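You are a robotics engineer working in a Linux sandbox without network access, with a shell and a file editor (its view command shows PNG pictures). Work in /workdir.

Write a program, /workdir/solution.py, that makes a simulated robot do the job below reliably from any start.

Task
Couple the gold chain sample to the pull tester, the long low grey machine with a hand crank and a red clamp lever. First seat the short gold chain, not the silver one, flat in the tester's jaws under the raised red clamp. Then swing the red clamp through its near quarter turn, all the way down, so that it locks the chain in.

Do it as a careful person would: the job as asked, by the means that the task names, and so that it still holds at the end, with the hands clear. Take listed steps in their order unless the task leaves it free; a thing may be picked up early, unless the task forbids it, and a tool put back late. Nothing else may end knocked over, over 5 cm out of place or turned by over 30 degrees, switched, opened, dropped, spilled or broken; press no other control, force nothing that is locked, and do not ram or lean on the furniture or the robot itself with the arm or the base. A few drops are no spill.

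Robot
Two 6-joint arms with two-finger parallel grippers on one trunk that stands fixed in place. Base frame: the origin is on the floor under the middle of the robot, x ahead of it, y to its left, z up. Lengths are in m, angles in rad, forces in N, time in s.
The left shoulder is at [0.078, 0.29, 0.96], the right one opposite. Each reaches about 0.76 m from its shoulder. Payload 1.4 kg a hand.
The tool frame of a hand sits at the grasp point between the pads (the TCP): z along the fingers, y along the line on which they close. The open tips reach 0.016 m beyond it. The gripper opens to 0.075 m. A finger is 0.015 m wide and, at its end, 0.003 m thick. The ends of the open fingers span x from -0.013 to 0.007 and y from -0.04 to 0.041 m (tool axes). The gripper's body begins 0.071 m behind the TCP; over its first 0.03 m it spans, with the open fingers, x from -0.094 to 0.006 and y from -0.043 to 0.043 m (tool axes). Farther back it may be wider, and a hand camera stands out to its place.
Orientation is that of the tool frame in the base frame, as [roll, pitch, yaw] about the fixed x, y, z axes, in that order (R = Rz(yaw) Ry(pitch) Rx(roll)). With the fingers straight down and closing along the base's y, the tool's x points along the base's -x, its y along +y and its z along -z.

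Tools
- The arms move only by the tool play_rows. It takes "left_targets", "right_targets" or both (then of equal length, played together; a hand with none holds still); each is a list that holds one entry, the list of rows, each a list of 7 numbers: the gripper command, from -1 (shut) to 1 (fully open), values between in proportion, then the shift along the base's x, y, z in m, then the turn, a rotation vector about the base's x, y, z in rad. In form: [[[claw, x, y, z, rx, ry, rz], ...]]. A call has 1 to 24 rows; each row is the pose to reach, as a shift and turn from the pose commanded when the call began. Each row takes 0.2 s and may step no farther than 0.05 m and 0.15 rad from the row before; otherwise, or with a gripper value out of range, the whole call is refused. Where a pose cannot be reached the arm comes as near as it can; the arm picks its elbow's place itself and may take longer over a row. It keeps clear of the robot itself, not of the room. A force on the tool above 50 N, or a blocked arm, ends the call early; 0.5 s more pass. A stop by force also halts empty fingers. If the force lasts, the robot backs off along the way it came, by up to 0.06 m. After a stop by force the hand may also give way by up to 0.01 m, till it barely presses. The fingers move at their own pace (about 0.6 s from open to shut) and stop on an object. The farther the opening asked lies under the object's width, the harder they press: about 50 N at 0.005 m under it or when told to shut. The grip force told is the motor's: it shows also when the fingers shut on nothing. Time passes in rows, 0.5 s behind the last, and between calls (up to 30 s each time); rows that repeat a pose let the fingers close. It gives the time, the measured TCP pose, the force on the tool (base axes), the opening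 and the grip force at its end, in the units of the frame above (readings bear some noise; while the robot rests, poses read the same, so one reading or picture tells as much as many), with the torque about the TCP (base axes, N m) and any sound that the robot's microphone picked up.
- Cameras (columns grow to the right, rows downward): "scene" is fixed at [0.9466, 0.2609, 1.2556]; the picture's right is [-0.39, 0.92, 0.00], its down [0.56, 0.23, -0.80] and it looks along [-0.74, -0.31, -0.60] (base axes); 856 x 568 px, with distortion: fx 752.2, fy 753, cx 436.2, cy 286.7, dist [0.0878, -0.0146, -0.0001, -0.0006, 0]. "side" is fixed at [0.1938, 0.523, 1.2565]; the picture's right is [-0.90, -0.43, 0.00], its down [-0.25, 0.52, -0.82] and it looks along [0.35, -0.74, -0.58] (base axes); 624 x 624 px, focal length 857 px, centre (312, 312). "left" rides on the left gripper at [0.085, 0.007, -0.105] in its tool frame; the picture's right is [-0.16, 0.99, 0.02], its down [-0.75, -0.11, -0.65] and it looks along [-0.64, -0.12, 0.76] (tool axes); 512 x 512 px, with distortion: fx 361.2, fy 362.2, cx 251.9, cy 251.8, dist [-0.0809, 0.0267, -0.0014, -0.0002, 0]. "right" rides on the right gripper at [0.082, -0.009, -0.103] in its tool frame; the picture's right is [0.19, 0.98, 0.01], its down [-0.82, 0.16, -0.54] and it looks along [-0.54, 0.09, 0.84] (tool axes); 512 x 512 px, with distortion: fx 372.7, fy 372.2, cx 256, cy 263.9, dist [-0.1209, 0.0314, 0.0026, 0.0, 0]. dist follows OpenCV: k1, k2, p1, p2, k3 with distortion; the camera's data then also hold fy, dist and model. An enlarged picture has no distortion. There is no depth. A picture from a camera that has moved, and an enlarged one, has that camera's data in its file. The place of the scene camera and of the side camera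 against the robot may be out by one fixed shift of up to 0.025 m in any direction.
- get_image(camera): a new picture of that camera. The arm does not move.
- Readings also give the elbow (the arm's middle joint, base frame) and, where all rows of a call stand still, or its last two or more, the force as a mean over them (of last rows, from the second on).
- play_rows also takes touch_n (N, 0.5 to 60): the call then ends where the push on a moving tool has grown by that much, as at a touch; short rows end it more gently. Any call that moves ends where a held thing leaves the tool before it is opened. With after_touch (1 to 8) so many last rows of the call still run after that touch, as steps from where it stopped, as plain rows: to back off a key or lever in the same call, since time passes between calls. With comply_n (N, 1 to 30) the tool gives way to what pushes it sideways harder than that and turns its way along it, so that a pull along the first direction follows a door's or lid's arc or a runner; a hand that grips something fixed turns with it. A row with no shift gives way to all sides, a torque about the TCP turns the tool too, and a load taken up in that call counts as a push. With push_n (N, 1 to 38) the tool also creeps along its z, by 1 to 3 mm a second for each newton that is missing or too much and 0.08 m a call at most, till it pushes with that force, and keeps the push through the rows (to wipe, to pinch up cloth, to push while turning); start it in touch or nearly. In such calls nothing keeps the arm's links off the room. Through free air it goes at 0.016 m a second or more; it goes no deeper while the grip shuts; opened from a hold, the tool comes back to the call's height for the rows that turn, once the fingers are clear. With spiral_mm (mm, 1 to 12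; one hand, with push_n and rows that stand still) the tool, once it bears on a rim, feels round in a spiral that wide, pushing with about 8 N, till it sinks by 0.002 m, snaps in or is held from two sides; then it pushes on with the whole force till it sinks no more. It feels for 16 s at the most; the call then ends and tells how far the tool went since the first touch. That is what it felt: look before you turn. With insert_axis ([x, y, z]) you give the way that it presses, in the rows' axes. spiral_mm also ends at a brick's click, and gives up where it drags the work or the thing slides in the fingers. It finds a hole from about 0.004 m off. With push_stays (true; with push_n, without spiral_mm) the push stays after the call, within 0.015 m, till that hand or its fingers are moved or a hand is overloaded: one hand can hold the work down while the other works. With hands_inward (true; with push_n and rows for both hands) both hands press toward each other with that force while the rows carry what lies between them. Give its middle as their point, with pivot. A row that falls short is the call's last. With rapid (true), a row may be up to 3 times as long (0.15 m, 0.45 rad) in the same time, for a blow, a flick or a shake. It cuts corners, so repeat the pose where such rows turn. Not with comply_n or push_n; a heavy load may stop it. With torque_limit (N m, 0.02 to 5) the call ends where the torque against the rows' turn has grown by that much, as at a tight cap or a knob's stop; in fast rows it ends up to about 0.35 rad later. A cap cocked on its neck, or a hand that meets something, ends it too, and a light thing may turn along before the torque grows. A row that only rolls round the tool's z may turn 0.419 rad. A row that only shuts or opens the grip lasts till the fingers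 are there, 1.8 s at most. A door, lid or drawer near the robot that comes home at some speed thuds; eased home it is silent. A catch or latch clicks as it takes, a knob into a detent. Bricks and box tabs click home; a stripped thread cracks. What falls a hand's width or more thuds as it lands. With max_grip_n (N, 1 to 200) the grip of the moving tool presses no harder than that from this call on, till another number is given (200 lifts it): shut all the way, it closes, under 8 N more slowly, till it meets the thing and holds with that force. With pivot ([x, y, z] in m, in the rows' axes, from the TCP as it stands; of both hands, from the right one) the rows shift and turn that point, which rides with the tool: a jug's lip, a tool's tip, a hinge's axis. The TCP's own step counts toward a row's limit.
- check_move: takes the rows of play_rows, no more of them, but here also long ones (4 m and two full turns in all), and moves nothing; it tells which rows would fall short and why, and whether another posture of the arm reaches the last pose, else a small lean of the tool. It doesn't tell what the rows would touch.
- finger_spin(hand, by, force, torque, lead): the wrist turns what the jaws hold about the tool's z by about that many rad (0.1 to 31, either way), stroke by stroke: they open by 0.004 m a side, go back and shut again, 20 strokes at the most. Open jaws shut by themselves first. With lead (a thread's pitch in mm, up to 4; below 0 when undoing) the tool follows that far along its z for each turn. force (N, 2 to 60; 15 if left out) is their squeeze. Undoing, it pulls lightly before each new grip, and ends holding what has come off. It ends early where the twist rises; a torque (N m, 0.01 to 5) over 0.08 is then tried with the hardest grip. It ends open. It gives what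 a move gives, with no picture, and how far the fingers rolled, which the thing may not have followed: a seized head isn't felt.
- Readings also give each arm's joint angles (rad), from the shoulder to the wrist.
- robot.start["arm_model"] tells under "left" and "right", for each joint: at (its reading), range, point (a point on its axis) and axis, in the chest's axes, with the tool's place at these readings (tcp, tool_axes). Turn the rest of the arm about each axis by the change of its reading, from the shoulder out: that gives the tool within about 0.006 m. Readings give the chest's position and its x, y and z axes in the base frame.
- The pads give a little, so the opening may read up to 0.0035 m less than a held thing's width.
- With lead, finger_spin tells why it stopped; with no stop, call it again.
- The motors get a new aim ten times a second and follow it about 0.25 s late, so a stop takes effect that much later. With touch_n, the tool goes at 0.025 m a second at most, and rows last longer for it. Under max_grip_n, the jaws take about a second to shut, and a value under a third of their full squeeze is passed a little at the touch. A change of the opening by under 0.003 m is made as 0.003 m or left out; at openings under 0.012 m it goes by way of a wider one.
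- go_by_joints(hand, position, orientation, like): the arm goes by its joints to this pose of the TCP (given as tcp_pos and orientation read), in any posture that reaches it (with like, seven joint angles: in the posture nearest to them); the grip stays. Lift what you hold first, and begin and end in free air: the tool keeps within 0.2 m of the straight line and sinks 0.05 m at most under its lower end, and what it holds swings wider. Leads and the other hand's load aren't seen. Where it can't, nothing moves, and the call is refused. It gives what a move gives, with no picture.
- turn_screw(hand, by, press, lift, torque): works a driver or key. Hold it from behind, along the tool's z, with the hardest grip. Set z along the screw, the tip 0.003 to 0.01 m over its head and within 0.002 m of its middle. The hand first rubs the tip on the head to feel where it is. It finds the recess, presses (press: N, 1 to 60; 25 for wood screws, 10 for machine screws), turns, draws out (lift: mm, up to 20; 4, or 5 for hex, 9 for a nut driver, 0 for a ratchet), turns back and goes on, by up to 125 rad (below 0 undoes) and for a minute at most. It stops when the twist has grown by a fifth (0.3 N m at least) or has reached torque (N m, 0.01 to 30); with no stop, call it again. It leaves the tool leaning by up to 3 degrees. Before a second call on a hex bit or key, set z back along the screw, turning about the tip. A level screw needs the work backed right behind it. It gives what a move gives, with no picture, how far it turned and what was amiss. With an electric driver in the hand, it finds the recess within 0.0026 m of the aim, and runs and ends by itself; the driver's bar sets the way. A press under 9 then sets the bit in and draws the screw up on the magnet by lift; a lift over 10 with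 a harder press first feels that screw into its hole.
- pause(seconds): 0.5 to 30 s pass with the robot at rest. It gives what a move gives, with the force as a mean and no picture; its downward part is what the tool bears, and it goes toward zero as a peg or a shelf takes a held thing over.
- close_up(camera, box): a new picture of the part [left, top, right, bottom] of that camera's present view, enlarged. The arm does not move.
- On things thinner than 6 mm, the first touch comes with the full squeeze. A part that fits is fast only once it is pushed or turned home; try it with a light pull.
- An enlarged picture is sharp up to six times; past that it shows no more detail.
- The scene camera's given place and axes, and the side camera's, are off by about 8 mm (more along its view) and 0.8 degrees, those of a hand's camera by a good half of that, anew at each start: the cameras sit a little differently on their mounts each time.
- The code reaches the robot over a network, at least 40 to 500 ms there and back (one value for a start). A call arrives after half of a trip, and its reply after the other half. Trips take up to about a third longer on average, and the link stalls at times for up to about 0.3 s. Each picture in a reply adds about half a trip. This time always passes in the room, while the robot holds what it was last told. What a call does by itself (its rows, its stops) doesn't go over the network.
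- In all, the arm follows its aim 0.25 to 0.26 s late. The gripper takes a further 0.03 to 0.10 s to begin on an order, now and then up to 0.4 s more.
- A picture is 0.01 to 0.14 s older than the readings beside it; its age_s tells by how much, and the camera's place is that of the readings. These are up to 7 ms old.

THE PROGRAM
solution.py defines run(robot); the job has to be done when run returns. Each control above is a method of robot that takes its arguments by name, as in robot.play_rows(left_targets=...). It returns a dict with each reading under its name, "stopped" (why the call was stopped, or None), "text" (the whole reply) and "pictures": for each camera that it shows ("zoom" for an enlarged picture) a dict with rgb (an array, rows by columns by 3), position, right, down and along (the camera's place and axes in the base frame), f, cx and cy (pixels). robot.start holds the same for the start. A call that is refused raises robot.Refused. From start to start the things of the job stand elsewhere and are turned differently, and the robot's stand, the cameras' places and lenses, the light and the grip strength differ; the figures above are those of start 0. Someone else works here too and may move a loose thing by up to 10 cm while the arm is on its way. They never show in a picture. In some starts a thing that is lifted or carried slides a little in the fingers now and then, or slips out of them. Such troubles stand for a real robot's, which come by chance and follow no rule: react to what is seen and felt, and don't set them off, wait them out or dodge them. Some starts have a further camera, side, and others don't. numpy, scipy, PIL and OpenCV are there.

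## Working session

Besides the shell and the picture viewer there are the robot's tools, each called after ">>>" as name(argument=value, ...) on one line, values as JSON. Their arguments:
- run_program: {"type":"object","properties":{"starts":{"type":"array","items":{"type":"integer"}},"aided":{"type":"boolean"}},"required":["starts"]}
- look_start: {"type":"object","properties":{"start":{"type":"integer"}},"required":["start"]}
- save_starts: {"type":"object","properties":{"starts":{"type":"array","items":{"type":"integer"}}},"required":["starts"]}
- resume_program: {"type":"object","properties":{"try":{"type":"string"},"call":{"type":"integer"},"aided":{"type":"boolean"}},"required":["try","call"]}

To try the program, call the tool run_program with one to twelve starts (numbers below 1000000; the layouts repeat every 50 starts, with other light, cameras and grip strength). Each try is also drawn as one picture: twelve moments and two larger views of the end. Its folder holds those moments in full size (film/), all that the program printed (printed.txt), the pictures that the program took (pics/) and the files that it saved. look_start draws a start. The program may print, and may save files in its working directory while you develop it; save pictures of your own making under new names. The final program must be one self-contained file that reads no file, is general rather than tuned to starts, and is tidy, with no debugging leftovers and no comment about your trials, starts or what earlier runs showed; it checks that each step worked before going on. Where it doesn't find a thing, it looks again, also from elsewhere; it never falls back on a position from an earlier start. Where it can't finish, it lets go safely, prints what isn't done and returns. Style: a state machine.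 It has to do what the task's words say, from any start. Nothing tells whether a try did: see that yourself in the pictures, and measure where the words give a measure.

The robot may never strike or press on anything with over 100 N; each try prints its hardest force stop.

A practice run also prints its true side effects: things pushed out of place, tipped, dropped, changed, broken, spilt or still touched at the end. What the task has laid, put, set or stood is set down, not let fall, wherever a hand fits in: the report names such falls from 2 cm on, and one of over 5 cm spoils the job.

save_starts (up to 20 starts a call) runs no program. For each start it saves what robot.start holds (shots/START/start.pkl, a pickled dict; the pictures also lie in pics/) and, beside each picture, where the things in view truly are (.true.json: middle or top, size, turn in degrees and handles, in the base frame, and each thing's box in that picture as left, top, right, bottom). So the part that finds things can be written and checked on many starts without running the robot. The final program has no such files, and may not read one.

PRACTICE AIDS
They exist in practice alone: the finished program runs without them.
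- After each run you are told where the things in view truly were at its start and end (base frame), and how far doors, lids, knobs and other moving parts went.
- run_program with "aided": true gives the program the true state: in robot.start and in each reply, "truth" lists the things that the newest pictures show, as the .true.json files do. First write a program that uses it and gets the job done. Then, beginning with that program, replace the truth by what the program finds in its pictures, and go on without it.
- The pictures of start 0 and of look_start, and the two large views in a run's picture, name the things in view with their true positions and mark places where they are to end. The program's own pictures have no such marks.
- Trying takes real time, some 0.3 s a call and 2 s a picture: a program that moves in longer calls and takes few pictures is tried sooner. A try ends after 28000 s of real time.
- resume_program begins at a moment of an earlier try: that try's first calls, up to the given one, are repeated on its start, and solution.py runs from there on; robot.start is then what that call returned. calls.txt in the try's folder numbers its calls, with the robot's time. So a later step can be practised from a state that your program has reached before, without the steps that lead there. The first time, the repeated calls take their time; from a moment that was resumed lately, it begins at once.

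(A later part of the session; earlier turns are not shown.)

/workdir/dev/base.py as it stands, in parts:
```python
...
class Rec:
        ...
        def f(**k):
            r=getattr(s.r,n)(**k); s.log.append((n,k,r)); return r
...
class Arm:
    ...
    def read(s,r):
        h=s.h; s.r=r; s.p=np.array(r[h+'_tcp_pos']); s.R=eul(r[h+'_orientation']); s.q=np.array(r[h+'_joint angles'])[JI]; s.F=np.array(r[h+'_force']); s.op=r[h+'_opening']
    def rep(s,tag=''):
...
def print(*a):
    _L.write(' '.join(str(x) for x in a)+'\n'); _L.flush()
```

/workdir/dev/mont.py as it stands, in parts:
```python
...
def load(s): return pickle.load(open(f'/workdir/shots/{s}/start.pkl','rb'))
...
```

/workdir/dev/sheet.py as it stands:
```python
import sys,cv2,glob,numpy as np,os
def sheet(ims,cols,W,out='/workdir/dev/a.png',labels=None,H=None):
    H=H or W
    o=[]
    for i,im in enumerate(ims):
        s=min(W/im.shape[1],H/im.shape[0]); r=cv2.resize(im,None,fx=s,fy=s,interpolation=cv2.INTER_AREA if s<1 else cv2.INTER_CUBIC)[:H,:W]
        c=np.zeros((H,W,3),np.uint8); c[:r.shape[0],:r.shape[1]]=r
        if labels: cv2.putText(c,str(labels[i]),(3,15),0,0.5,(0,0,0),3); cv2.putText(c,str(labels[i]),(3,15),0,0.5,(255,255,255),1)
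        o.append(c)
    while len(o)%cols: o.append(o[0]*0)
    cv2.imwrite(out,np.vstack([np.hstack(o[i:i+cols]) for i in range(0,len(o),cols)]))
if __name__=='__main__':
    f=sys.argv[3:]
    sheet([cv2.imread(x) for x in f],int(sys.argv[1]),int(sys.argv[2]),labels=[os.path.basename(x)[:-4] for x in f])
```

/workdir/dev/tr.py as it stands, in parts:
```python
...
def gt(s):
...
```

View /workdir/dev/a.png

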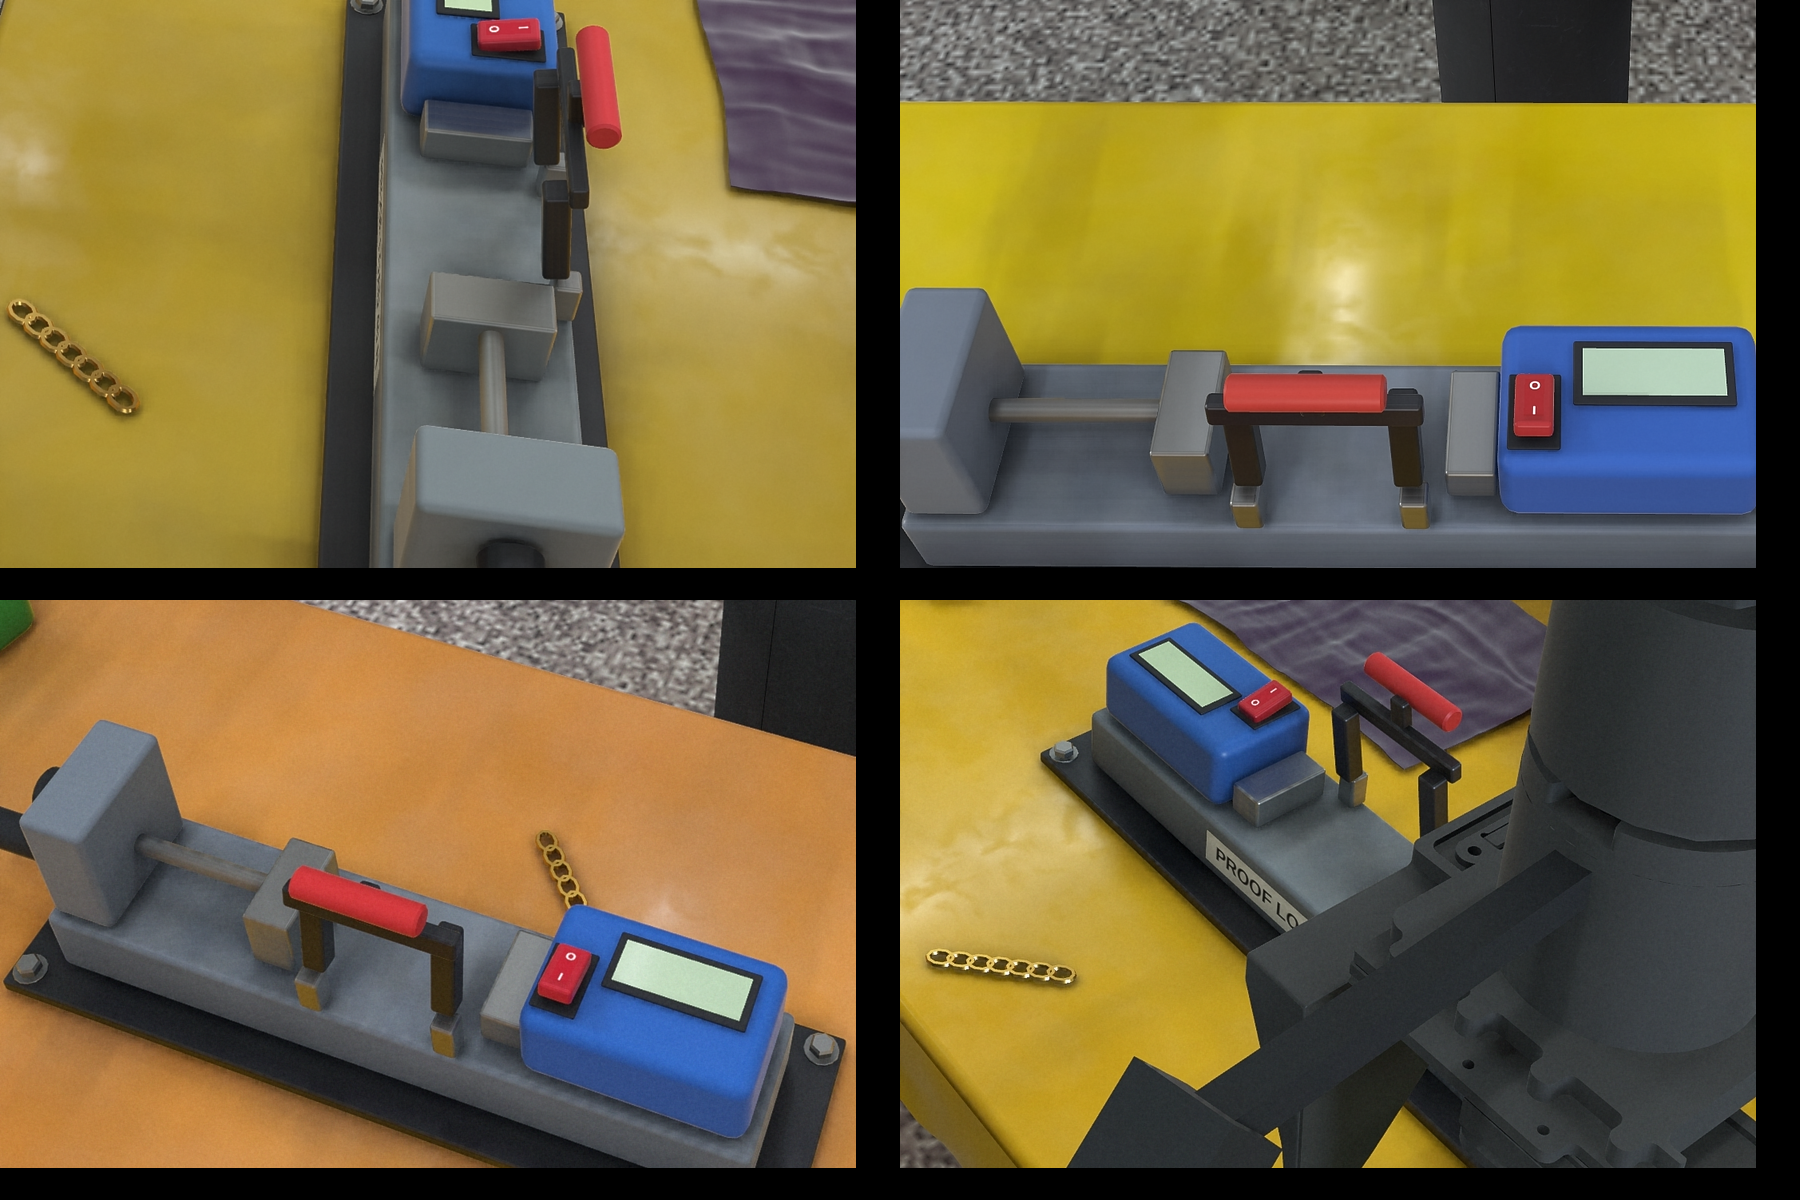

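```bash
cd /workdir; cat > dev/vis0.py <<'E'
import numpy as np, cv2, pickle,sys
sys.path.insert(0,'/workdir/dev')
from scipy.spatial.transform import Rotation as Rot
from tr import gt
from sheet import sheet
def rv(v): return cv2.Rodrigues(np.asarray(v,float))[0]
def vec(R): return Rot.from_matrix(R).as_rotvec()
def eul(e): return Rot.from_euler('xyz',e).as_matrix()
def true_tester(s=None,T=None):
    T=T or gt(s); J=np.array(T['pull tester jaws']['top'])
    M=[[0,0,0],[37.1,0,16.1]]; X=[J,T['pull tester clamp']['pivot']]
    for n,m in (('crank',[3,-184.1,47.4]),('power switch',[13.1,85.1,49.5])):
        if 'pull tester '+n in T: M.append(m); X.append(T['pull tester '+n]['pivot'])
    M=np.array(M)/1e3; X=np.array(X); m=M[:,0]+1j*M[:,1]; x=X[:,0]+1j*X[:,1]
    c=T['chain test length']
    k=((x-x.mean())*np.conj(m-m.mean())).sum(); den=(abs(m-m.mean())**2).sum()
    k0=(c['size'][0]/.082+T['pull tester jaws']['size'][0]/.088)/2*np.exp(1j*np.radians(T['pull tester jaws']['yaw']+90))
    k=(k+k0*0.005)/(den+0.005)
    o=x.mean()-k*m.mean()
    sz,z=np.polyfit(np.r_[M[:,2],-.0486],np.r_[X[:,2],c['foot_top_z'][0]],1)
    return np.array([o.real,o.imag,z,np.angle(k),abs(k),sz])
class Cam:
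    def __init__(s,p):
        s.rgb=p['rgb']; s.C=np.array(p['position'],float); s.R=Rot.from_matrix(np.array([p['right'],p['down'],p['along']]).T).as_matrix()
        s.f=np.array([p['f'],p.get('fy',p['f'])]); s.c=np.array([p['cx'],p['cy']])-0.5; s.k=np.array(p.get('dist',np.zeros(5)),float)
    def pix(s,Xc):
        x=Xc[...,0]/Xc[...,2]; y=Xc[...,1]/Xc[...,2]; r2=np.minimum(x*x+y*y,2); k=s.k
        g=1+r2*(k[0]+r2*k[1])
        return np.stack([x*g+2*k[2]*x*y+k[3]*(r2+2*x*x),y*g+k[2]*(r2+2*y*y)+2*k[3]*x*y],-1)*s.f+s.c
    def project(s,X): return s.pix((np.asarray(X)-s.C)@s.R)
    def rays(s,uv):
        K=np.array([[s.f[0],0,s.c[0]],[0,s.f[1],s.c[1]],[0,0,1]])
        n=cv2.undistortPoints(np.asarray(uv,float).reshape(-1,1,2),K,s.k).reshape(-1,2)
        return np.c_[n,np.ones(len(n))]@s.R.T
def local_cam(p,t):
    c=Cam(p); Y=rv([0,0,t[3]]); c.C=Y.T@(c.C-t[:3]); c.R=Y.T@c.R; return c
def pics(run):
    log=pickle.load(open(f'/workdir/runs/{run}/log.pkl','rb')); out=[]; last=None
    for i,(n,k,r) in enumerate(log):
        if 'left_tcp_pos' in r: last=r
        for c,p in r.get('pictures',{}).items(): out.append((i,k.get('camera',c),p,last))
    return out
E
cat > dev/t1.py <<'E'
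from vis0 import *
from scipy.optimize import least_squares
runs=[('004_start11',11,(0,0)),('005_start2',2,(900,0)),('005_start5',5,(0,600)),('005_start27',27,(900,600))]
V=[]
for r,s,o in runs:
    t=true_tester(s); p=pics(r)[4][2]; V.append((local_cam(p,t),t,np.array(o)))
obs={
'lcd_nr':{1:(1582,348),2:(626,940),3:(1205,707)},
'lcd_fr':{1:(1584,396),2:(611,982),3:(1234,694),0:(491,9)},
'lcd_nl':{1:(1723,349),2:(754,978),3:(1139,654)},
'lcd_fl':{1:(1728,396),2:(741,1021),3:(1167,642)},
'bez_fr':{0:(499,16),1:(1574,404),2:(601,987),3:(1241,697)},
'bez_nl':{1:(1732,343),2:(764,973),3:(1130,654)},
'sw':{0:(510,32),1:(1534,400),2:(566,970),3:(1266,699)},
'fix_nr':{0:(419,131),1:(1451,372),2:(521,929),3:(1257,800)},
'fix_fr':{0:(534,138),1:(1447,473),2:(481,1018),3:(1324,769)},
'fix_nl':{0:(423,100),1:(1496,372),3:(1233,784)},
'car_nl':{0:(431,272),1:(1227,351),2:(337,851)},
'car_nr':{0:(427,313),1:(1169,351),2:(293,838)},
'car_fr':{0:(557,322),1:(1150,455),2:(243,921)},
'car_fl':{0:(555,280),1:(1210,455),2:(288,935)},
'end_nl':{0:(418,425),1:(988,289),2:(158,734)},
'end_fl':{0:(618,448),1:(955,430),2:(76,838)},
'end_nr':{0:(412,505),1:(906,289),2:(101,718)},
'end_fr':{0:(625,530),2:(18,819)},
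'plate_fr':{2:(4,982)},'plate_fl':{2:(846,1040)},'plate_nl':{3:(1041,753)},
'bed_fr':{1:(902,521),2:(47,917)},'bed_nl':{2:(795,1015),3:(1091,712)},
'h_r':{0:(604,137),1:(1226,393),2:(296,881),3:(1453,721)},
'h_l':{0:(592,38),1:(1385,394),2:(420,920),3:(1374,662)},
'bar_r':{0:(579,203),1:(1206,408),2:(286,890),3:(1455,774)},
'bar_l':{0:(566,52),1:(1422,408),2:(459,945),3:(1347,688)},
'post_l_base_f':{1:(1415,527),2:(444,1056)},
'post_r_base_f':{0:(570,320),1:(1250,527),2:(312,1009)},
'post_l_top':{1:(1412,493),2:(446,1022),3:(1353,778)},
'leg_l_top':{0:(546,76),3:(1345,710),1:(1405,395)},
'leg_r_top':{0:(555,187)},
}
names=[n for n in obs if len(obs[n])>1]
def res(x,show=False):
    r=[]; P=x[24:].reshape(-1,3)
    for i,(c,t,o) in enumerate(V):
        R=rv(x[6*i:6*i+3])@c.R; C=c.C+x[6*i+3:6*i+6]; r+=list(x[6*i:6*i+3]/0.01)+list(x[6*i+3:6*i+6]/0.012)
        for j,n in enumerate(names):
            if i in obs[n]:
                S=np.array([t[4],t[4],t[4] if n[:2] in('h_','ba','le') else t[5]])
                r+=list((c.pix((P[j]*S-C)@R)-(np.array(obs[n][i])-o))/1.5)
    h=(P[names.index('h_r')]+P[names.index('h_l')])/2
    r+=list((h-[.0362,0,.1013])/0.0003)+list((P[names.index('sw')]-[.013,.085,.056])/[0.001,.001,.003])
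    r.append((P[names.index('h_r')][2]-P[names.index('h_l')][2])/.0003)
    r.append((P[names.index('bed_fr')][2])/.0005);r.append((P[names.index('bed_nl')][2])/.0005)
    return np.array(r)
so=least_squares(res,np.zeros(24+3*len(names)),loss='soft_l1',x_scale=0.01)
print(so.x[:24].reshape(4,6)*[57,57,57,1e3,1e3,1e3])
for n,p in zip(names,so.x[24:].reshape(-1,3)): print(n,(p*1e3).round(1))
def bp(i,uv,ax,val):
    c,t,o=V[i]; x=so.x; d=rv(x[6*i:6*i+3])@c.rays(np.array(uv)-o)[0]; C=c.C+x[6*i+3:6*i+6]; S=np.array([t[4],t[4],t[5]])/1e3
    return ((C+d*(val*S[ax]-C[ax])/d[ax])/S).round(1)
print(bp(2,(4,982),2,-42),bp(2,(846,1040),2,-42),bp(3,(1041,753),2,-42),bp(3,(1042,762),2,-48.5))
print('label',bp(3,(1206,830),0,-42),bp(3,(1206,864),0,-42),bp(0,(381,385),0,-42))
print('blue',bp(2,(520,1070),2,0),bp(2,(743,1142),2,0),bp(3,(1107,697),2,0),bp(3,(1220,808),2,0))
E
cd dev; python t1.py
```

```text
[[ -1.068   0.208  -0.054  -7.746  14.483 -28.338]
 [ -0.047   0.003  -0.222 -17.963 -11.478  -8.088]
 [  0.455   0.342   0.455  22.914  12.789   8.291]
 [  0.185  -0.166   0.082 -18.877 -14.39    0.341]]
lcd_nr [-15.  104.6  48.7]
lcd_fr [  6.8 105.6  47.6]
lcd_nl [-15.6 165.   48.7]
lcd_fl [  6.  165.6  47.5]
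bez_fr [ 10.  101.8  46.7]
bez_nl [-19.2 168.8  48.1]
sw [12.9 85.2 54.3]
fix_nr [-21.7  48.2  19.5]
fix_fr [27.9 49.2 20.6]
fix_nl [-21.1  68.2  19.4]
car_nl [-20.1 -48.1  37.2]
car_nr [-20.4 -71.4  38. ]
car_fr [ 29.6 -70.1  40. ]
car_fl [ 29.3 -46.8  38.9]
end_nl [ -28.8 -145.1   71.9]
end_fl [  37.9 -145.5   74.5]
end_nr [ -29.8 -177.9   72.4]
end_fr [  37.9 -177.3   74.5]
bed_fr [  40.2 -182.1    0. ]
bed_nl [-35.3 184.    0. ]
h_r [ 36.2 -29.5 101.3]
h_l [ 36.2  29.4 101.3]
bar_r [ 29.9 -42.1  78.4]
bar_l [30.2 42.2 79.8]
post_l_base_f [41.5 35.  -0.5]
post_r_base_f [ 41.7 -34.7  -0.5]
post_l_top [35.9 34.7 19.4]
leg_l_top [22.4 33.8 73.5]
[  60.5 -208.5  -42. ] [-56.8 208.5 -42. ] [-54.7 210.8 -42. ] [-54.9 209.6 -48.5]
label [-42.   65.5  -2.3] [-42.   64.  -27.7] [ -42.  -135.4   78.6]
blue [36.3 71.1  0. ] [ 34.4 178.2   0. ] [-19.2 191.1   0. ] [-26.   73.4   0. ]
```

```bash
cd /workdir; cat > dev/em.py <<'E'
from vis0 import *
from scipy.ndimage import map_coordinates
# name: (x0,x1,y0,y1,z0,z1,r, colour, hinged)
PARTS={
'plate':[-55,61,-209,209,-48.5,-42,1,'black',0],
'bed':[-37,43,-185,185,-42,0,4,'grey',0],
'blue':[-28,34,70,180,0,47,6,'blue',0],
'end':[-31,39,-179,-144,0,75,4,'grey',0],
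'fix':[-22,28,48,69,0,20,1.5,'steel',0],
'car':[-21,29,-71,-47,0,39,1.5,'steel',0],
'postl':[32,42,29,41,0,20,1,'steel',0],
'postr':[32,42,-41,-29,0,20,1,'steel',0],
'label':[-37.4,-37,-65,65,-31,-7,0,'white',0],
'lcd':[-15,6.5,105,165,48.2,48.5,0,'white',0],
'bezel':[-19,10,101.5,169,47,48.2,0,'black',0],
'swb':[-3,29,75,95,47,48.2,0,'black',0],
'sw':[0,26,78,92,48.2,56,2,'red',0],
'legl':[-59,-7,29,41,-10,1,1.5,'black',1],
'legr':[-59,-7,-41,-29,-10,1,1.5,'black',1],
'bar':[-68,-58,-42,42,0,8,1.5,'black',1],
'stem':[-80,-66,-5,5,2,9,1.5,'black',1],
'handle':[-91.3,-77.3,-30,30,7,21,7,'red',1],
}
PIV=np.array([37.1,0,16.1])
COL={'black':(40,40,40),'grey':(105,110,115),'steel':(120,116,110),'blue':(35,80,160),'white':(190,195,175),'red':(190,45,50),'table':(190,145,40)}
def feat(rgb): return np.log(np.asarray(rgb,np.float32)+15)
def frames(parts,s,sz,ang):
    S=np.array([s,s,sz])/1e3; H=rv([0,ang,0]); out=[]
    for v in parts.values():
        lo=np.array(v[0:6:2])*S; hi=np.array(v[1:6:2])*S
        out.append((lo,hi,v[6]*(s+sz)/2e3,H if v[8] else np.eye(3),PIV*S if v[8] else np.zeros(3)))
    return out
def hits(F,C,D,grow=0):
    T=[]
    for lo,hi,r,R,o in F:
        c=(C-o)@R; d=D@R; d=np.where(abs(d)<1e-9,1e-9,d)
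        g=grow-0.15*r
        a=(lo-g-c)/d; b=(hi+g-c)/d; tn=np.minimum(a,b).max(1); tf=np.maximum(a,b).min(1)
        T.append(np.where((tn<=tf)&(tn>0),tn,np.inf))
    return np.array(T)
def edge_pts(Fi,name,C,ax,sg,t):
    lo,hi,r,R,o=Fi; c=(C-o)@R; j,k=(ax+1)%3,(ax+2)%3
    P=np.zeros((len(t),3)); P[:,ax]=lo[ax]+r+t*(hi[ax]-lo[ax]-2*r)
    for a,g in zip((j,k),sg): P[:,a]=hi[a]-r if g>0 else lo[a]+r
    e=np.eye(3)[ax]; n=np.cross(e,P[0]-c); n/=np.linalg.norm(n)
    if n[j]*sg[0]+n[k]*sg[1]<0: n=-n
    return (P+r*n)@R.T+o,R@e,R@n,(n[j]*sg[0]>=0 and n[k]*sg[1]>=0)
def samples(parts,F,cam,step=7):
    out=[]; names=list(parts); H,W=cam.rgb.shape[:2]
    cols=feat([COL[v[7]] for v in parts.values()]+[COL['table']])
    for i,Fi in enumerate(F):
        if names[i] in('sw','stem'): continue
        lo,hi,r,R,o=Fi
        for ax in range(3):
            L=hi[ax]-lo[ax]-2*r
            if L<0.006: continue
            for sg in ((1,1),(1,-1),(-1,1),(-1,-1)):
                n=int(np.clip(L*cam.f[0]/np.linalg.norm(R@(lo+hi)/2+o-cam.C)/step,2,40)); t=(np.arange(n)+.5)/n
                P,e,nn,ok=edge_pts(Fi,names[i],cam.C,ax,sg,t)
                if not ok: continue
                z=(P-cam.C)@cam.R[:,2]; uv=cam.project(P)
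                m=(z>0.03)&(uv>3).all(1)&(uv[:,0]<W-4)&(uv[:,1]<H-4)
                if not m.any(): continue
                d=np.maximum(1.5*z/cam.f[0],0.0006+0.3*r)[:,None]*nn
                Ti=hits(F,cam.C,P-d-cam.C); To=hits(F,cam.C,P+d-cam.C); To[i]=np.inf
                Ti[i]=np.minimum(Ti[i],1)
                back=np.where(np.isfinite(To.min(0)),To.argmin(0),len(F))
                m&=(Ti.argmin(0)==i)&(To.min(0)>1-0.012/z)
                if not m.any(): continue
                tg=cam.project(P+e*1e-4)-uv; tg/=np.linalg.norm(tg,axis=1)[:,None]
                nr=tg[:,::-1]*[1,-1]; nr*=np.sign(((cam.project(P+d)-uv)*nr).sum(1))[:,None]
                out.append(dict(i=i,ax=ax,sg=sg,t=t[m],P=P[m],uv=uv[m],n=nr[m],dc=cols[back[m]]-cols[i],back=back[m]))
    return out
def search(img,mask,uv,n,dc,R):
    k=np.arange(-R-1,R+1.01,0.5 if R<5 else 1); st=k[1]-k[0]; tg=n[:,::-1]*[1,-1]
    prof=0
    for o in (-2,0,2):
        q=(uv[:,None]+k[None,:,None]*n[:,None]+o*tg[:,None]).astype(np.float32)
        prof=prof+cv2.remap(img,q[...,0],q[...,1],cv2.INTER_CUBIC,borderMode=cv2.BORDER_REPLICATE)/3
    g=(prof[:,2:]-prof[:,:-2])/(2*st); kk=k[1:-1]
    mag=np.linalg.norm(dc,axis=1); known=mag>0.5
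    sc=np.where(known[:,None],(g*dc[:,None]).sum(2)/np.maximum(mag,1e-6)[:,None],np.linalg.norm(g,axis=2))
    pk=(sc[:,1:-1]>=sc[:,:-2])&(sc[:,1:-1]>sc[:,2:])
    v=np.where(pk,sc[:,1:-1]*np.exp(-0.5*(kk[1:-1]/R)**2),0); j=v.argmax(1)+1; a=np.arange(len(j))
    y0,y1,y2=sc[a,j-1],sc[a,j],sc[a,j+1]
    off=kk[j]+st*np.clip(0.5*(y0-y2)/np.minimum(y0-2*y1+y2,-1e-6),-1,1)
    hit=uv+off[:,None]*n
    w=np.clip(v.max(1)/0.15,0,1)*(v.max(1)>0.035)*np.where(known,1,0.5)
    if mask is not None:
        for z in (uv,hit):
            z=np.clip(z.round().astype(int),0,np.array(mask.shape[::-1])-1); w=w*(mask[z[:,1],z[:,0]]==0)
    return hit,w
def finger_mask(p,r,h,margin=0.004):
    c=Cam(p); R=eul(r[h+'_orientation']); t=np.array(r[h+'_tcp_pos']); o=r[h+'_opening']/2
    m=np.zeros(c.rgb.shape[:2],np.uint8)
    sets=[[[x,sg*(o+y),z] for x,y,z in [(.002,0,.017),(-.004,0,.017),(.002,.003,.017),(.005,.028,-.058),(.005,0,-.06),(-.04,0,-.06),(-.04,.028,-.06),(.005,.028,-.072)]] for sg in (1,-1)]
    sets.append([[x,y,z] for x in(-.085,.006) for y in (-.055,.055) for z in (-.058,-.1)])
    for s in sets:
        cv2.fillConvexPoly(m,cv2.convexHull(c.project(np.array(s)@R.T+t).astype(np.int32)),1)
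    return cv2.dilate(m,cv2.getStructuringElement(cv2.MORPH_ELLIPSE,(31,31)))
def fit(cam,mask,s,sz,parts=PARTS,ang=np.radians(80),ranges=(30,20,12,8,5,3,3)):
    F=frames(parts,s,sz,ang); base=feat(cam.rgb)
    for R in ranges:
        img=cv2.GaussianBlur(base,(0,0),max(0.7,R/12))
        E=samples(parts,F,cam)
        if not E: return None
        P,uv,n,dc=[np.concatenate([e[k] for e in E]) for k in ('P','uv','n','dc')]
        hit,w=search(img,mask,uv,n,dc,R)
        cen=P.mean(0); x=np.zeros(6); C0,R0=cam.C.copy(),cam.R.copy()
        def f(x):
            Q=rv(x[:3]); cam.C=cen+Q@(C0-cen)+x[3:]; cam.R=Q@R0
            return ((cam.project(P)-hit)*n).sum(1)
        for it in range(5):
            J=np.array([(f(x+d*1e-5)) for d in np.eye(6)]).T; r=f(x); J=(J-r[:,None])/1e-5
            sg=max(0.8,R/(2+it)); ww=w/(1+(r/sg)**2)**2/sg**2
            L=np.diag([1/.02**2]*3+[1/.02**2]*3)
            x-=np.linalg.solve(J.T@(J*ww[:,None])+L,J.T@(ww*r)+L@x)
        r=f(x)
    k=0
    for e in E:
        m=len(e['t']); e['hit']=hit[k:k+m]; e['w']=w[k:k+m]; e['r']=r[k:k+m]; k+=m
    return E,((w>0)&(abs(r)<1.2)).sum(),(w>0).sum()
def draw(cam,E,mask=None,k=1):
    im=cv2.resize(cam.rgb[:,:,::-1],None,fx=k,fy=k,interpolation=cv2.INTER_CUBIC)
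    if mask is not None: cv2.drawContours(im,[c*k for c in cv2.findContours(mask,0,1)[0]],-1,(255,255,0),1)
    for e in E:
        for p,w,r in zip(cam.project(e['P']),e['w'],e['r']):
            cv2.circle(im,tuple(((p+.5)*k-.5).round().astype(int)),1,(255,0,255) if w==0 else (0,255,0) if abs(r)<1.2 else (0,0,255),-1)
    return im
E
cat > dev/t2.py <<'E'
from em import *
import time
V=[]; ims=[]; lab=[]
for run,s in [('004_start11',11),('005_start2',2),('005_start5',5),('005_start27',27)]:
    t=true_tester(s); pp=pics(run)
    for k,(i,cn,p,r) in enumerate(pp):
        if k<4 or (cn in('scene','side') and k>5): continue
        c=local_cam(p,t); m=finger_mask(p,r,cn) if cn in('left','right') else None
        C0,R0=c.C.copy(),c.R.copy()
        o=fit(c,m,t[4],t[5],ranges=(40,30,20,12,8,5,3,3) if m is not None else (80,60,40,30,20,12,8,5,3,3))
        if o is None: continue
        V.append((c,m,t,cn,r,C0,R0,s,i)); ims.append(draw(c,o[0],m)); lab.append(f'{s} {i} {cn} {o[1]}/{o[2]}')
        print(lab[-1],np.degrees(vec(c.R@R0.T)).round(1),((c.C-C0)*1e3).round(1))
pickle.dump(V,open('V.pkl','wb'))
sheet(ims[:12],4,480,labels=lab)
E
cd dev; time python t2.py
```

```text
11 5 scene 357/530 [-1.6  0.5 -0.3] [ -9.4  15.8 -17.6]
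11 6 side 206/327 [0.8 0.2 0.5] [-3.7 -5.1 -5.3]
11 8 left 286/384 [ 1.3  1.4 -2.7] [17.6  5.1  0.8]
11 10 left 300/434 [ 1.6  2.1 -2.5] [17.7  8.   2.4]
11 12 left 252/397 [ 1.8  1.8 -2.2] [11.7  3.2  1.2]
11 14 left 212/287 [ 0.7  1.2 -3.1] [14.5  0.8 -0.8]
11 16 left 198/307 [ 2.7  2.  -2.5] [16.7 -5.1  1.1]
11 20 left 187/268 [ 2.   0.6 -2.8] [ 9.3 -3.1 -2.9]
11 22 left 176/285 [ 2.5  1.5 -2.6] [11.  -4.7 -1.9]
11 24 left 288/414 [ 1.5  2.2 -2.9] [16.   7.9  2.6]
11 27 right 271/344 [-1.9  2.7 -0.7] [12.  -0.5  8.1]
11 29 right 301/430 [-1.6  2.9 -0.3] [10.3 -6.5  5.6]
11 31 right 272/399 [-1.2  3.1  0.4] [ 6.8 -9.5  6.8]
11 33 right 146/213 [-2.5  3.2 -1. ] [10.2  6.  14.6]
11 35 right 191/288 [-1.3  2.7  0. ] [15.7 -6.5  5.6]
11 39 right 164/242 [-1.5  1.4 -0.3] [ 8.3 -3.6  3.2]
11 41 right 173/232 [-1.4  1.4 -0.1] [ 7.9 -4.2  2.7]
11 43 right 270/403 [-1.7  2.6 -0.2] [ 7.9 -4.7  4. ]
2 5 scene 305/450 [-0.9 -0.2  0.3] [-23.4   0.7 -13.8]
2 6 side 158/227 [ 0.1  1.2 -0.3] [10.8 12.3 -2.7]
2 8 left 259/325 [-0.8  0.4 -0.3] [10.9 -6.4  0.6]
2 10 left 183/260 [-0.6  0.1 -0.5] [ 1.4 -7.1 -1.9]
2 12 left 179/253 [ 0.   1.6 -0.1] [ 3.6 -2.9 -1. ]
2 16 left 157/235 [ 0.1  1.2 -0. ] [-0.3 -5.5 -2.1]
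2 18 left 149/226 [-0.2  1.4 -0.3] [ 0.  -4.9 -2. ]
2 21 right 201/243 [ 2.   3.8 -3.6] [20.6 11.9  9.4]
2 23 right 211/296 [ 2.1  3.5 -3.1] [14.6 10.2  5.7]
2 25 right 149/216 [ 1.9  3.  -3.5] [11.3  7.9  2.7]
2 27 right 85/96 [ 2.6  6.3 -3.2] [23.7 -1.6  7.3]
2 29 right 162/234 [ 1.4  3.5 -3.8] [ 6.3  5.2 -4.8]
2 33 right 140/203 [ 1.3  3.8 -3.6] [ 3.8  3.5 -5.3]
2 35 right 114/159 [ 0.5  3.1 -3.8] [ 0.5  3.1 -5.3]
2 37 right 203/290 [ 2.1  3.1 -3. ] [13.2  9.5  2.2]
5 5 scene 311/587 [ 0.7 -0.1  0.5] [18.  10.9 11.5]
5 6 side 52/70 [-5.8  0.8 -1.3] [-5.7 65.3 36.1]
5 8 left 204/267 [0.4 2.2 0.6] [ 4.5  2.7 22.3]
5 10 left 174/254 [0.4 1.9 0.4] [ 1.7  4.8 18.6]
5 12 left 217/314 [0.6 1.6 0.4] [ 1.1  6.4 11.2]
5 17 right 241/330 [-2.3  1.9 -0.8] [17.6  7.7  8.8]
5 19 right 284/406 [-1.7  1.5 -0.3] [9.  5.6 1.4]
5 21 right 272/416 [-1.8  1.7 -0.3] [7.6 6.8 1.8]
5 23 right 145/212 [-1.4  2.8  0.4] [10.1  2.3  7.1]
5 25 right 204/280 [-1.5  1.5 -0.6] [ 4.9 -0.3 -0.2]
5 29 right 129/232 [-0.6  0.8  1.1] [ 1.8 -2.2 -3.1]
5 31 right 166/215 [-1.1  0.5 -0.4] [-1.5  1.8 -1.7]
5 33 right 271/391 [-1.9  1.6 -0.3] [8.8 6.5 1. ]
27 5 scene 303/462 [1.7 1.2 1.3] [ 12.  -33.9  -9.2]
27 6 side 225/375 [-0.3 -0.   0.5] [-20.4  -0.5  -7. ]
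27 8 left 282/359 [1.4 1.6 2.3] [16.6 -4.5 -0.8]
27 10 left 306/430 [1.2 1.3 2.2] [15.  -1.8 -0.7]
27 12 left 261/422 [1.4 1.6 2.3] [ 9.  -5.1  0.9]
27 14 left 154/232 [2.4 2.1 2.1] [ 9.5 -5.9  5.5]
27 16 left 228/327 [1.6 0.9 2.4] [ 7.1 -0.   1. ]
27 20 left 205/293 [1.3 1.8 2.4] [ 3.6 -1.1  0.2]
27 22 left 204/288 [1.3 1.3 2.4] [ 0.9 -1.2 -1.6]
27 24 left 299/420 [1.3 1.2 1.9] [13.  -3.1 -1.3]
27 27 right 273/346 [-3.5  3.2  3.5] [14.6  1.2  8.5]
27 29 right 282/398 [-3.6  3.3  3.7] [13.2 -5.   7.5]
27 31 right 263/398 [-3.2  2.7  4.1] [ 6.8 -4.5  6.2]
27 33 right 169/223 [-4.4  3.7  3.1] [13.8 13.2 21. ]
27 35 right 189/279 [-4.7  2.1  3. ] [16.8  1.9  8.4]
27 39 right 169/241 [-3.9  0.7  3.8] [ 9.8 -1.6  4.7]
27 41 right 167/247 [-3.9  1.6  3.5] [11.  -0.6  5.4]
27 43 right 274/386 [-3.7  3.3  4. ] [11.8 -3.7  6.8]
real	0m36.401s
user	0m35.929s
sys	0m0.361s
```

View /workdir/dev/a.png

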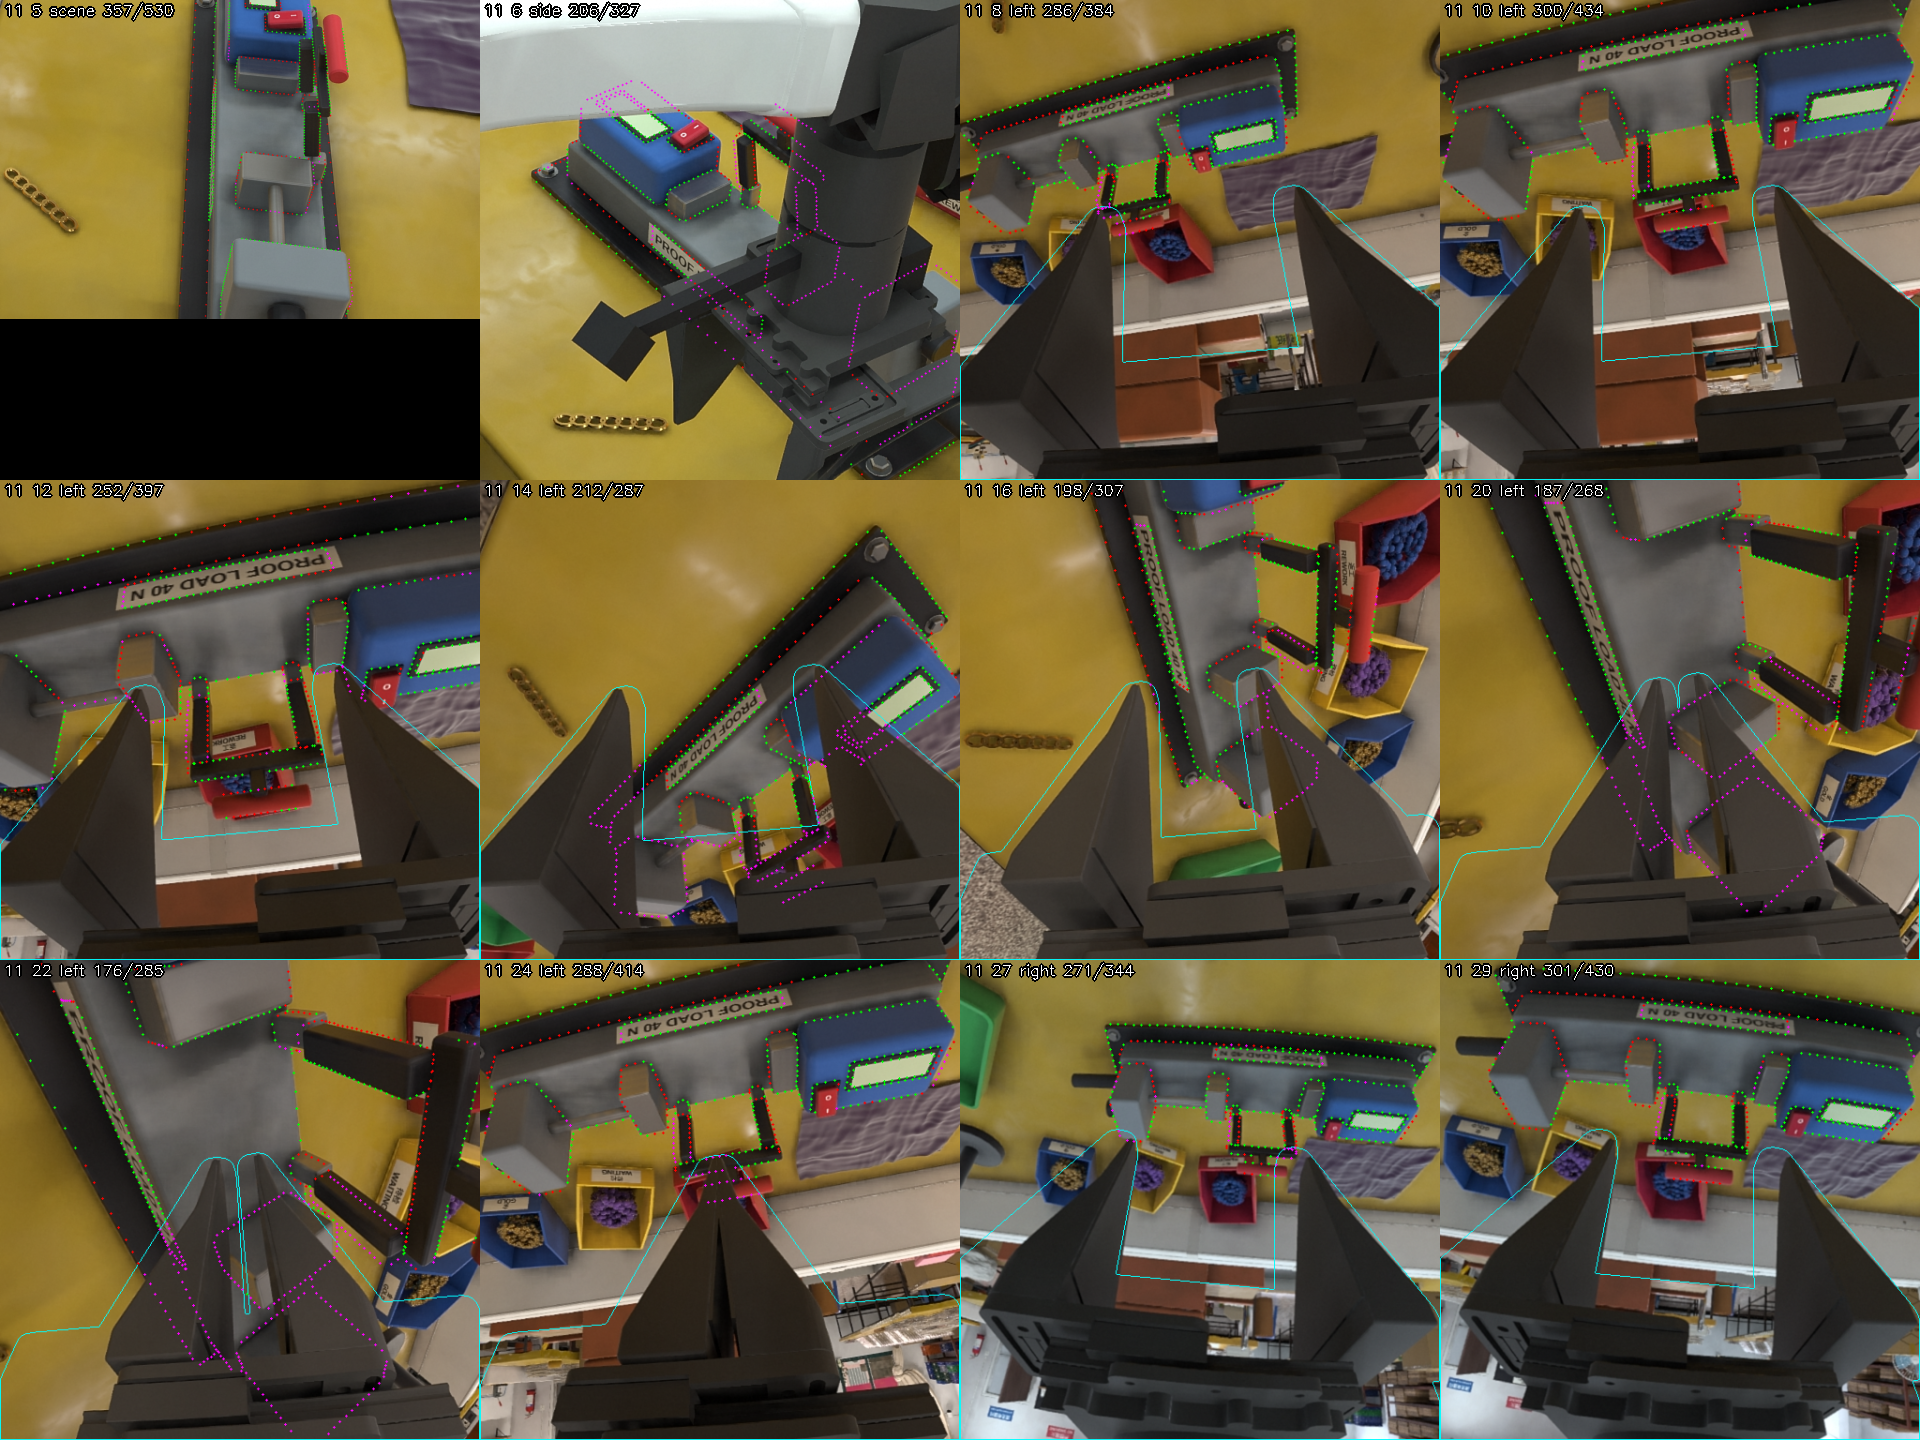

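```bash
cd /workdir; cat > dev/t3.py <<'E'
from em import *
import copy,os
V=[v for v in pickle.load(open('V.pkl','rb')) if not (v[7]==5 and v[3]=='side')]
parts=copy.deepcopy(PARTS); parts['label'][4:6]=[-32,-7]; parts['label'][2:4]=[-68,68]; parts['plate'][0]=-57;parts['plate'][1]=63
if os.path.exists('parts.pkl'): parts=pickle.load(open('parts.pkl','rb'))
names=list(parts); N=7*len(names)
def ix(n,k): return names.index(n)*7+k
for it,rg in enumerate([(8,6),(6,5),(5,),(4,),(4,),(3,),(3,)]):
    H=np.zeros((N,N)); b=np.zeros(N); tot=[0,0]
    for c,m,t,cn,r,C0,R0,s,i in V:
        E,a1,a2=fit(c,m,t[4],t[5],parts,ranges=rg); tot[0]+=a1; tot[1]+=a2
        P,n,hit,w,res=[np.concatenate([e[k] for e in E]) for k in('P','n','hit','w','r')]
        cen=P.mean(0); Jc=[]
        for d in np.eye(6)*1e-5: Jc.append((((c.project((P-cen)@rv(d[:3]).T+cen+d[3:])-hit)*n).sum(1)-res)/1e-5)
        Jc=np.array(Jc).T; Jm=np.zeros((len(P),N)); k=0
        for e in E:
            L=len(e['t']); nm=names[e['i']]
            for j in range(7):
                v=list(parts[nm]); v[j]+=0.01
                Q=edge_pts(frames({nm:v},t[4],t[5],np.radians(80))[0],nm,c.C,e['ax'],e['sg'],e['t'])[0]
                Q0=edge_pts(frames({nm:parts[nm]},t[4],t[5],np.radians(80))[0],nm,c.C,e['ax'],e['sg'],e['t'])[0] if j==0 else Q0
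                Jm[k:k+L,e['i']*7+j]=((c.project(Q)-c.project(Q0))*e['n']).sum(1)/0.01
            k+=L
        sg=rg[-1]/2.5; ww=w/(1+(res/sg)**2)
        A=Jc.T@(Jc*ww[:,None]); B=Jm.T@(Jc*ww[:,None]); Ai=np.linalg.inv(A)
        H+=Jm.T@(Jm*ww[:,None])-B@Ai@B.T; b+=Jm.T@(ww*res)-B@Ai@(Jc.T@(ww*res))
    x=np.array([v[:7] for v in parts.values()],float).ravel()
    def con(terms,val,w=1e5):
        global H,b
        a=np.zeros(N)
        for n,k,c in terms: a[ix(n,k)]+=c
        H+=w*np.outer(a,a); b+=w*a*(a@x-val)
    con([('handle',0,1),('handle',1,1)],-168.6); con([('handle',4,1),('handle',5,1)],27.8); con([('handle',2,1),('handle',3,1)],0)
    con([('handle',1,1),('handle',0,-1),('handle',6,-2)],0);con([('handle',5,1),('handle',4,-1),('handle',6,-2)],0)
    con([('plate',4,1)],-48.6,10)
    for n in('label','lcd','bezel','swb'): con([(n,6,1)],0)
    con([('label',1,1),('label',0,-1)],0.1); con([('lcd',5,1),('lcd',4,-1)],0.1);con([('lcd',4,1),('bezel',5,-1)],0.1,100)
    for a,bb in(('postl','postr'),('legl','legr')):
        for k in(0,1,4,5,6): con([(a,k,1),(bb,k,-1)],0)
        con([(a,2,1),(bb,3,1)],0); con([(a,3,1),(bb,2,1)],0)
    x-=np.linalg.solve(H+np.diag(np.tile([1,1,1,1,1,1,4],len(names))),b)
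    for n,v in zip(names,x.reshape(-1,7)): parts[n][:7]=list(v); parts[n][6]=max(0,parts[n][6])
    print(tot)
for n,v in parts.items(): print(n,np.round(v[:7],1))
pickle.dump(parts,open('parts.pkl','wb')); pickle.dump(V,open('V2.pkl','wb'))
E
cd dev; time python t3.py
```

```text
[np.int64(13762), np.int64(21247)]
[np.int64(17025), np.int64(21629)]
[np.int64(18251), np.int64(21702)]
[np.int64(19052), np.int64(22025)]
[np.int64(19262), np.int64(22024)]
[np.int64(19691), np.int64(21837)]
[np.int64(19772), np.int64(21828)]
plate [ -56.7   62.2 -209.9  210.2  -48.6  -40.4    1. ]
bed [ -37.3   42.6 -185.4  185.6  -40.     0.5    3.4]
blue [-32.3  37.7  70.4 180.2   1.3  45.6   8.7]
end [ -32.3   37.6 -182.9 -147.9   -0.6   71.1    3. ]
fix [-22.1  27.5  47.7  68.2   1.   20.2   0.5]
car [-21.4  26.8 -73.9 -50.6   0.7  36.6   0. ]
postl [30.9 42.3 29.9 40.3 -0.4 23.3  1.7]
postr [ 30.9  42.3 -40.3 -29.9  -0.4  23.3   1.7]
label [-38.  -37.9 -70.3  70.3 -31.5  -8.8   0. ]
lcd [-16.5   5.9 105.1 165.6  48.   48.1   0. ]
bezel [-20.    9.4 101.5 169.   45.9  47.6   0. ]
swb [-4.1 29.5 74.4 96.1 46.1 47.1  0. ]
sw [ 0.  26.  78.  92.  48.2 56.   2. ]
legl [-58.6 -10.   27.8  38.5  -9.9   0.6   0.2]
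legr [-58.6 -10.  -38.5 -27.8  -9.9   0.6   0.2]
bar [-67.9 -56.7 -42.1  42.2  -0.1   7.6   1.5]
stem [-80.  -66.   -5.    5.    2.    9.    1.5]
handle [-91.  -77.6 -30.   30.    7.2  20.6   6.7]
real	0m56.949s
user	1m40.640s
sys	0m0.173s
```

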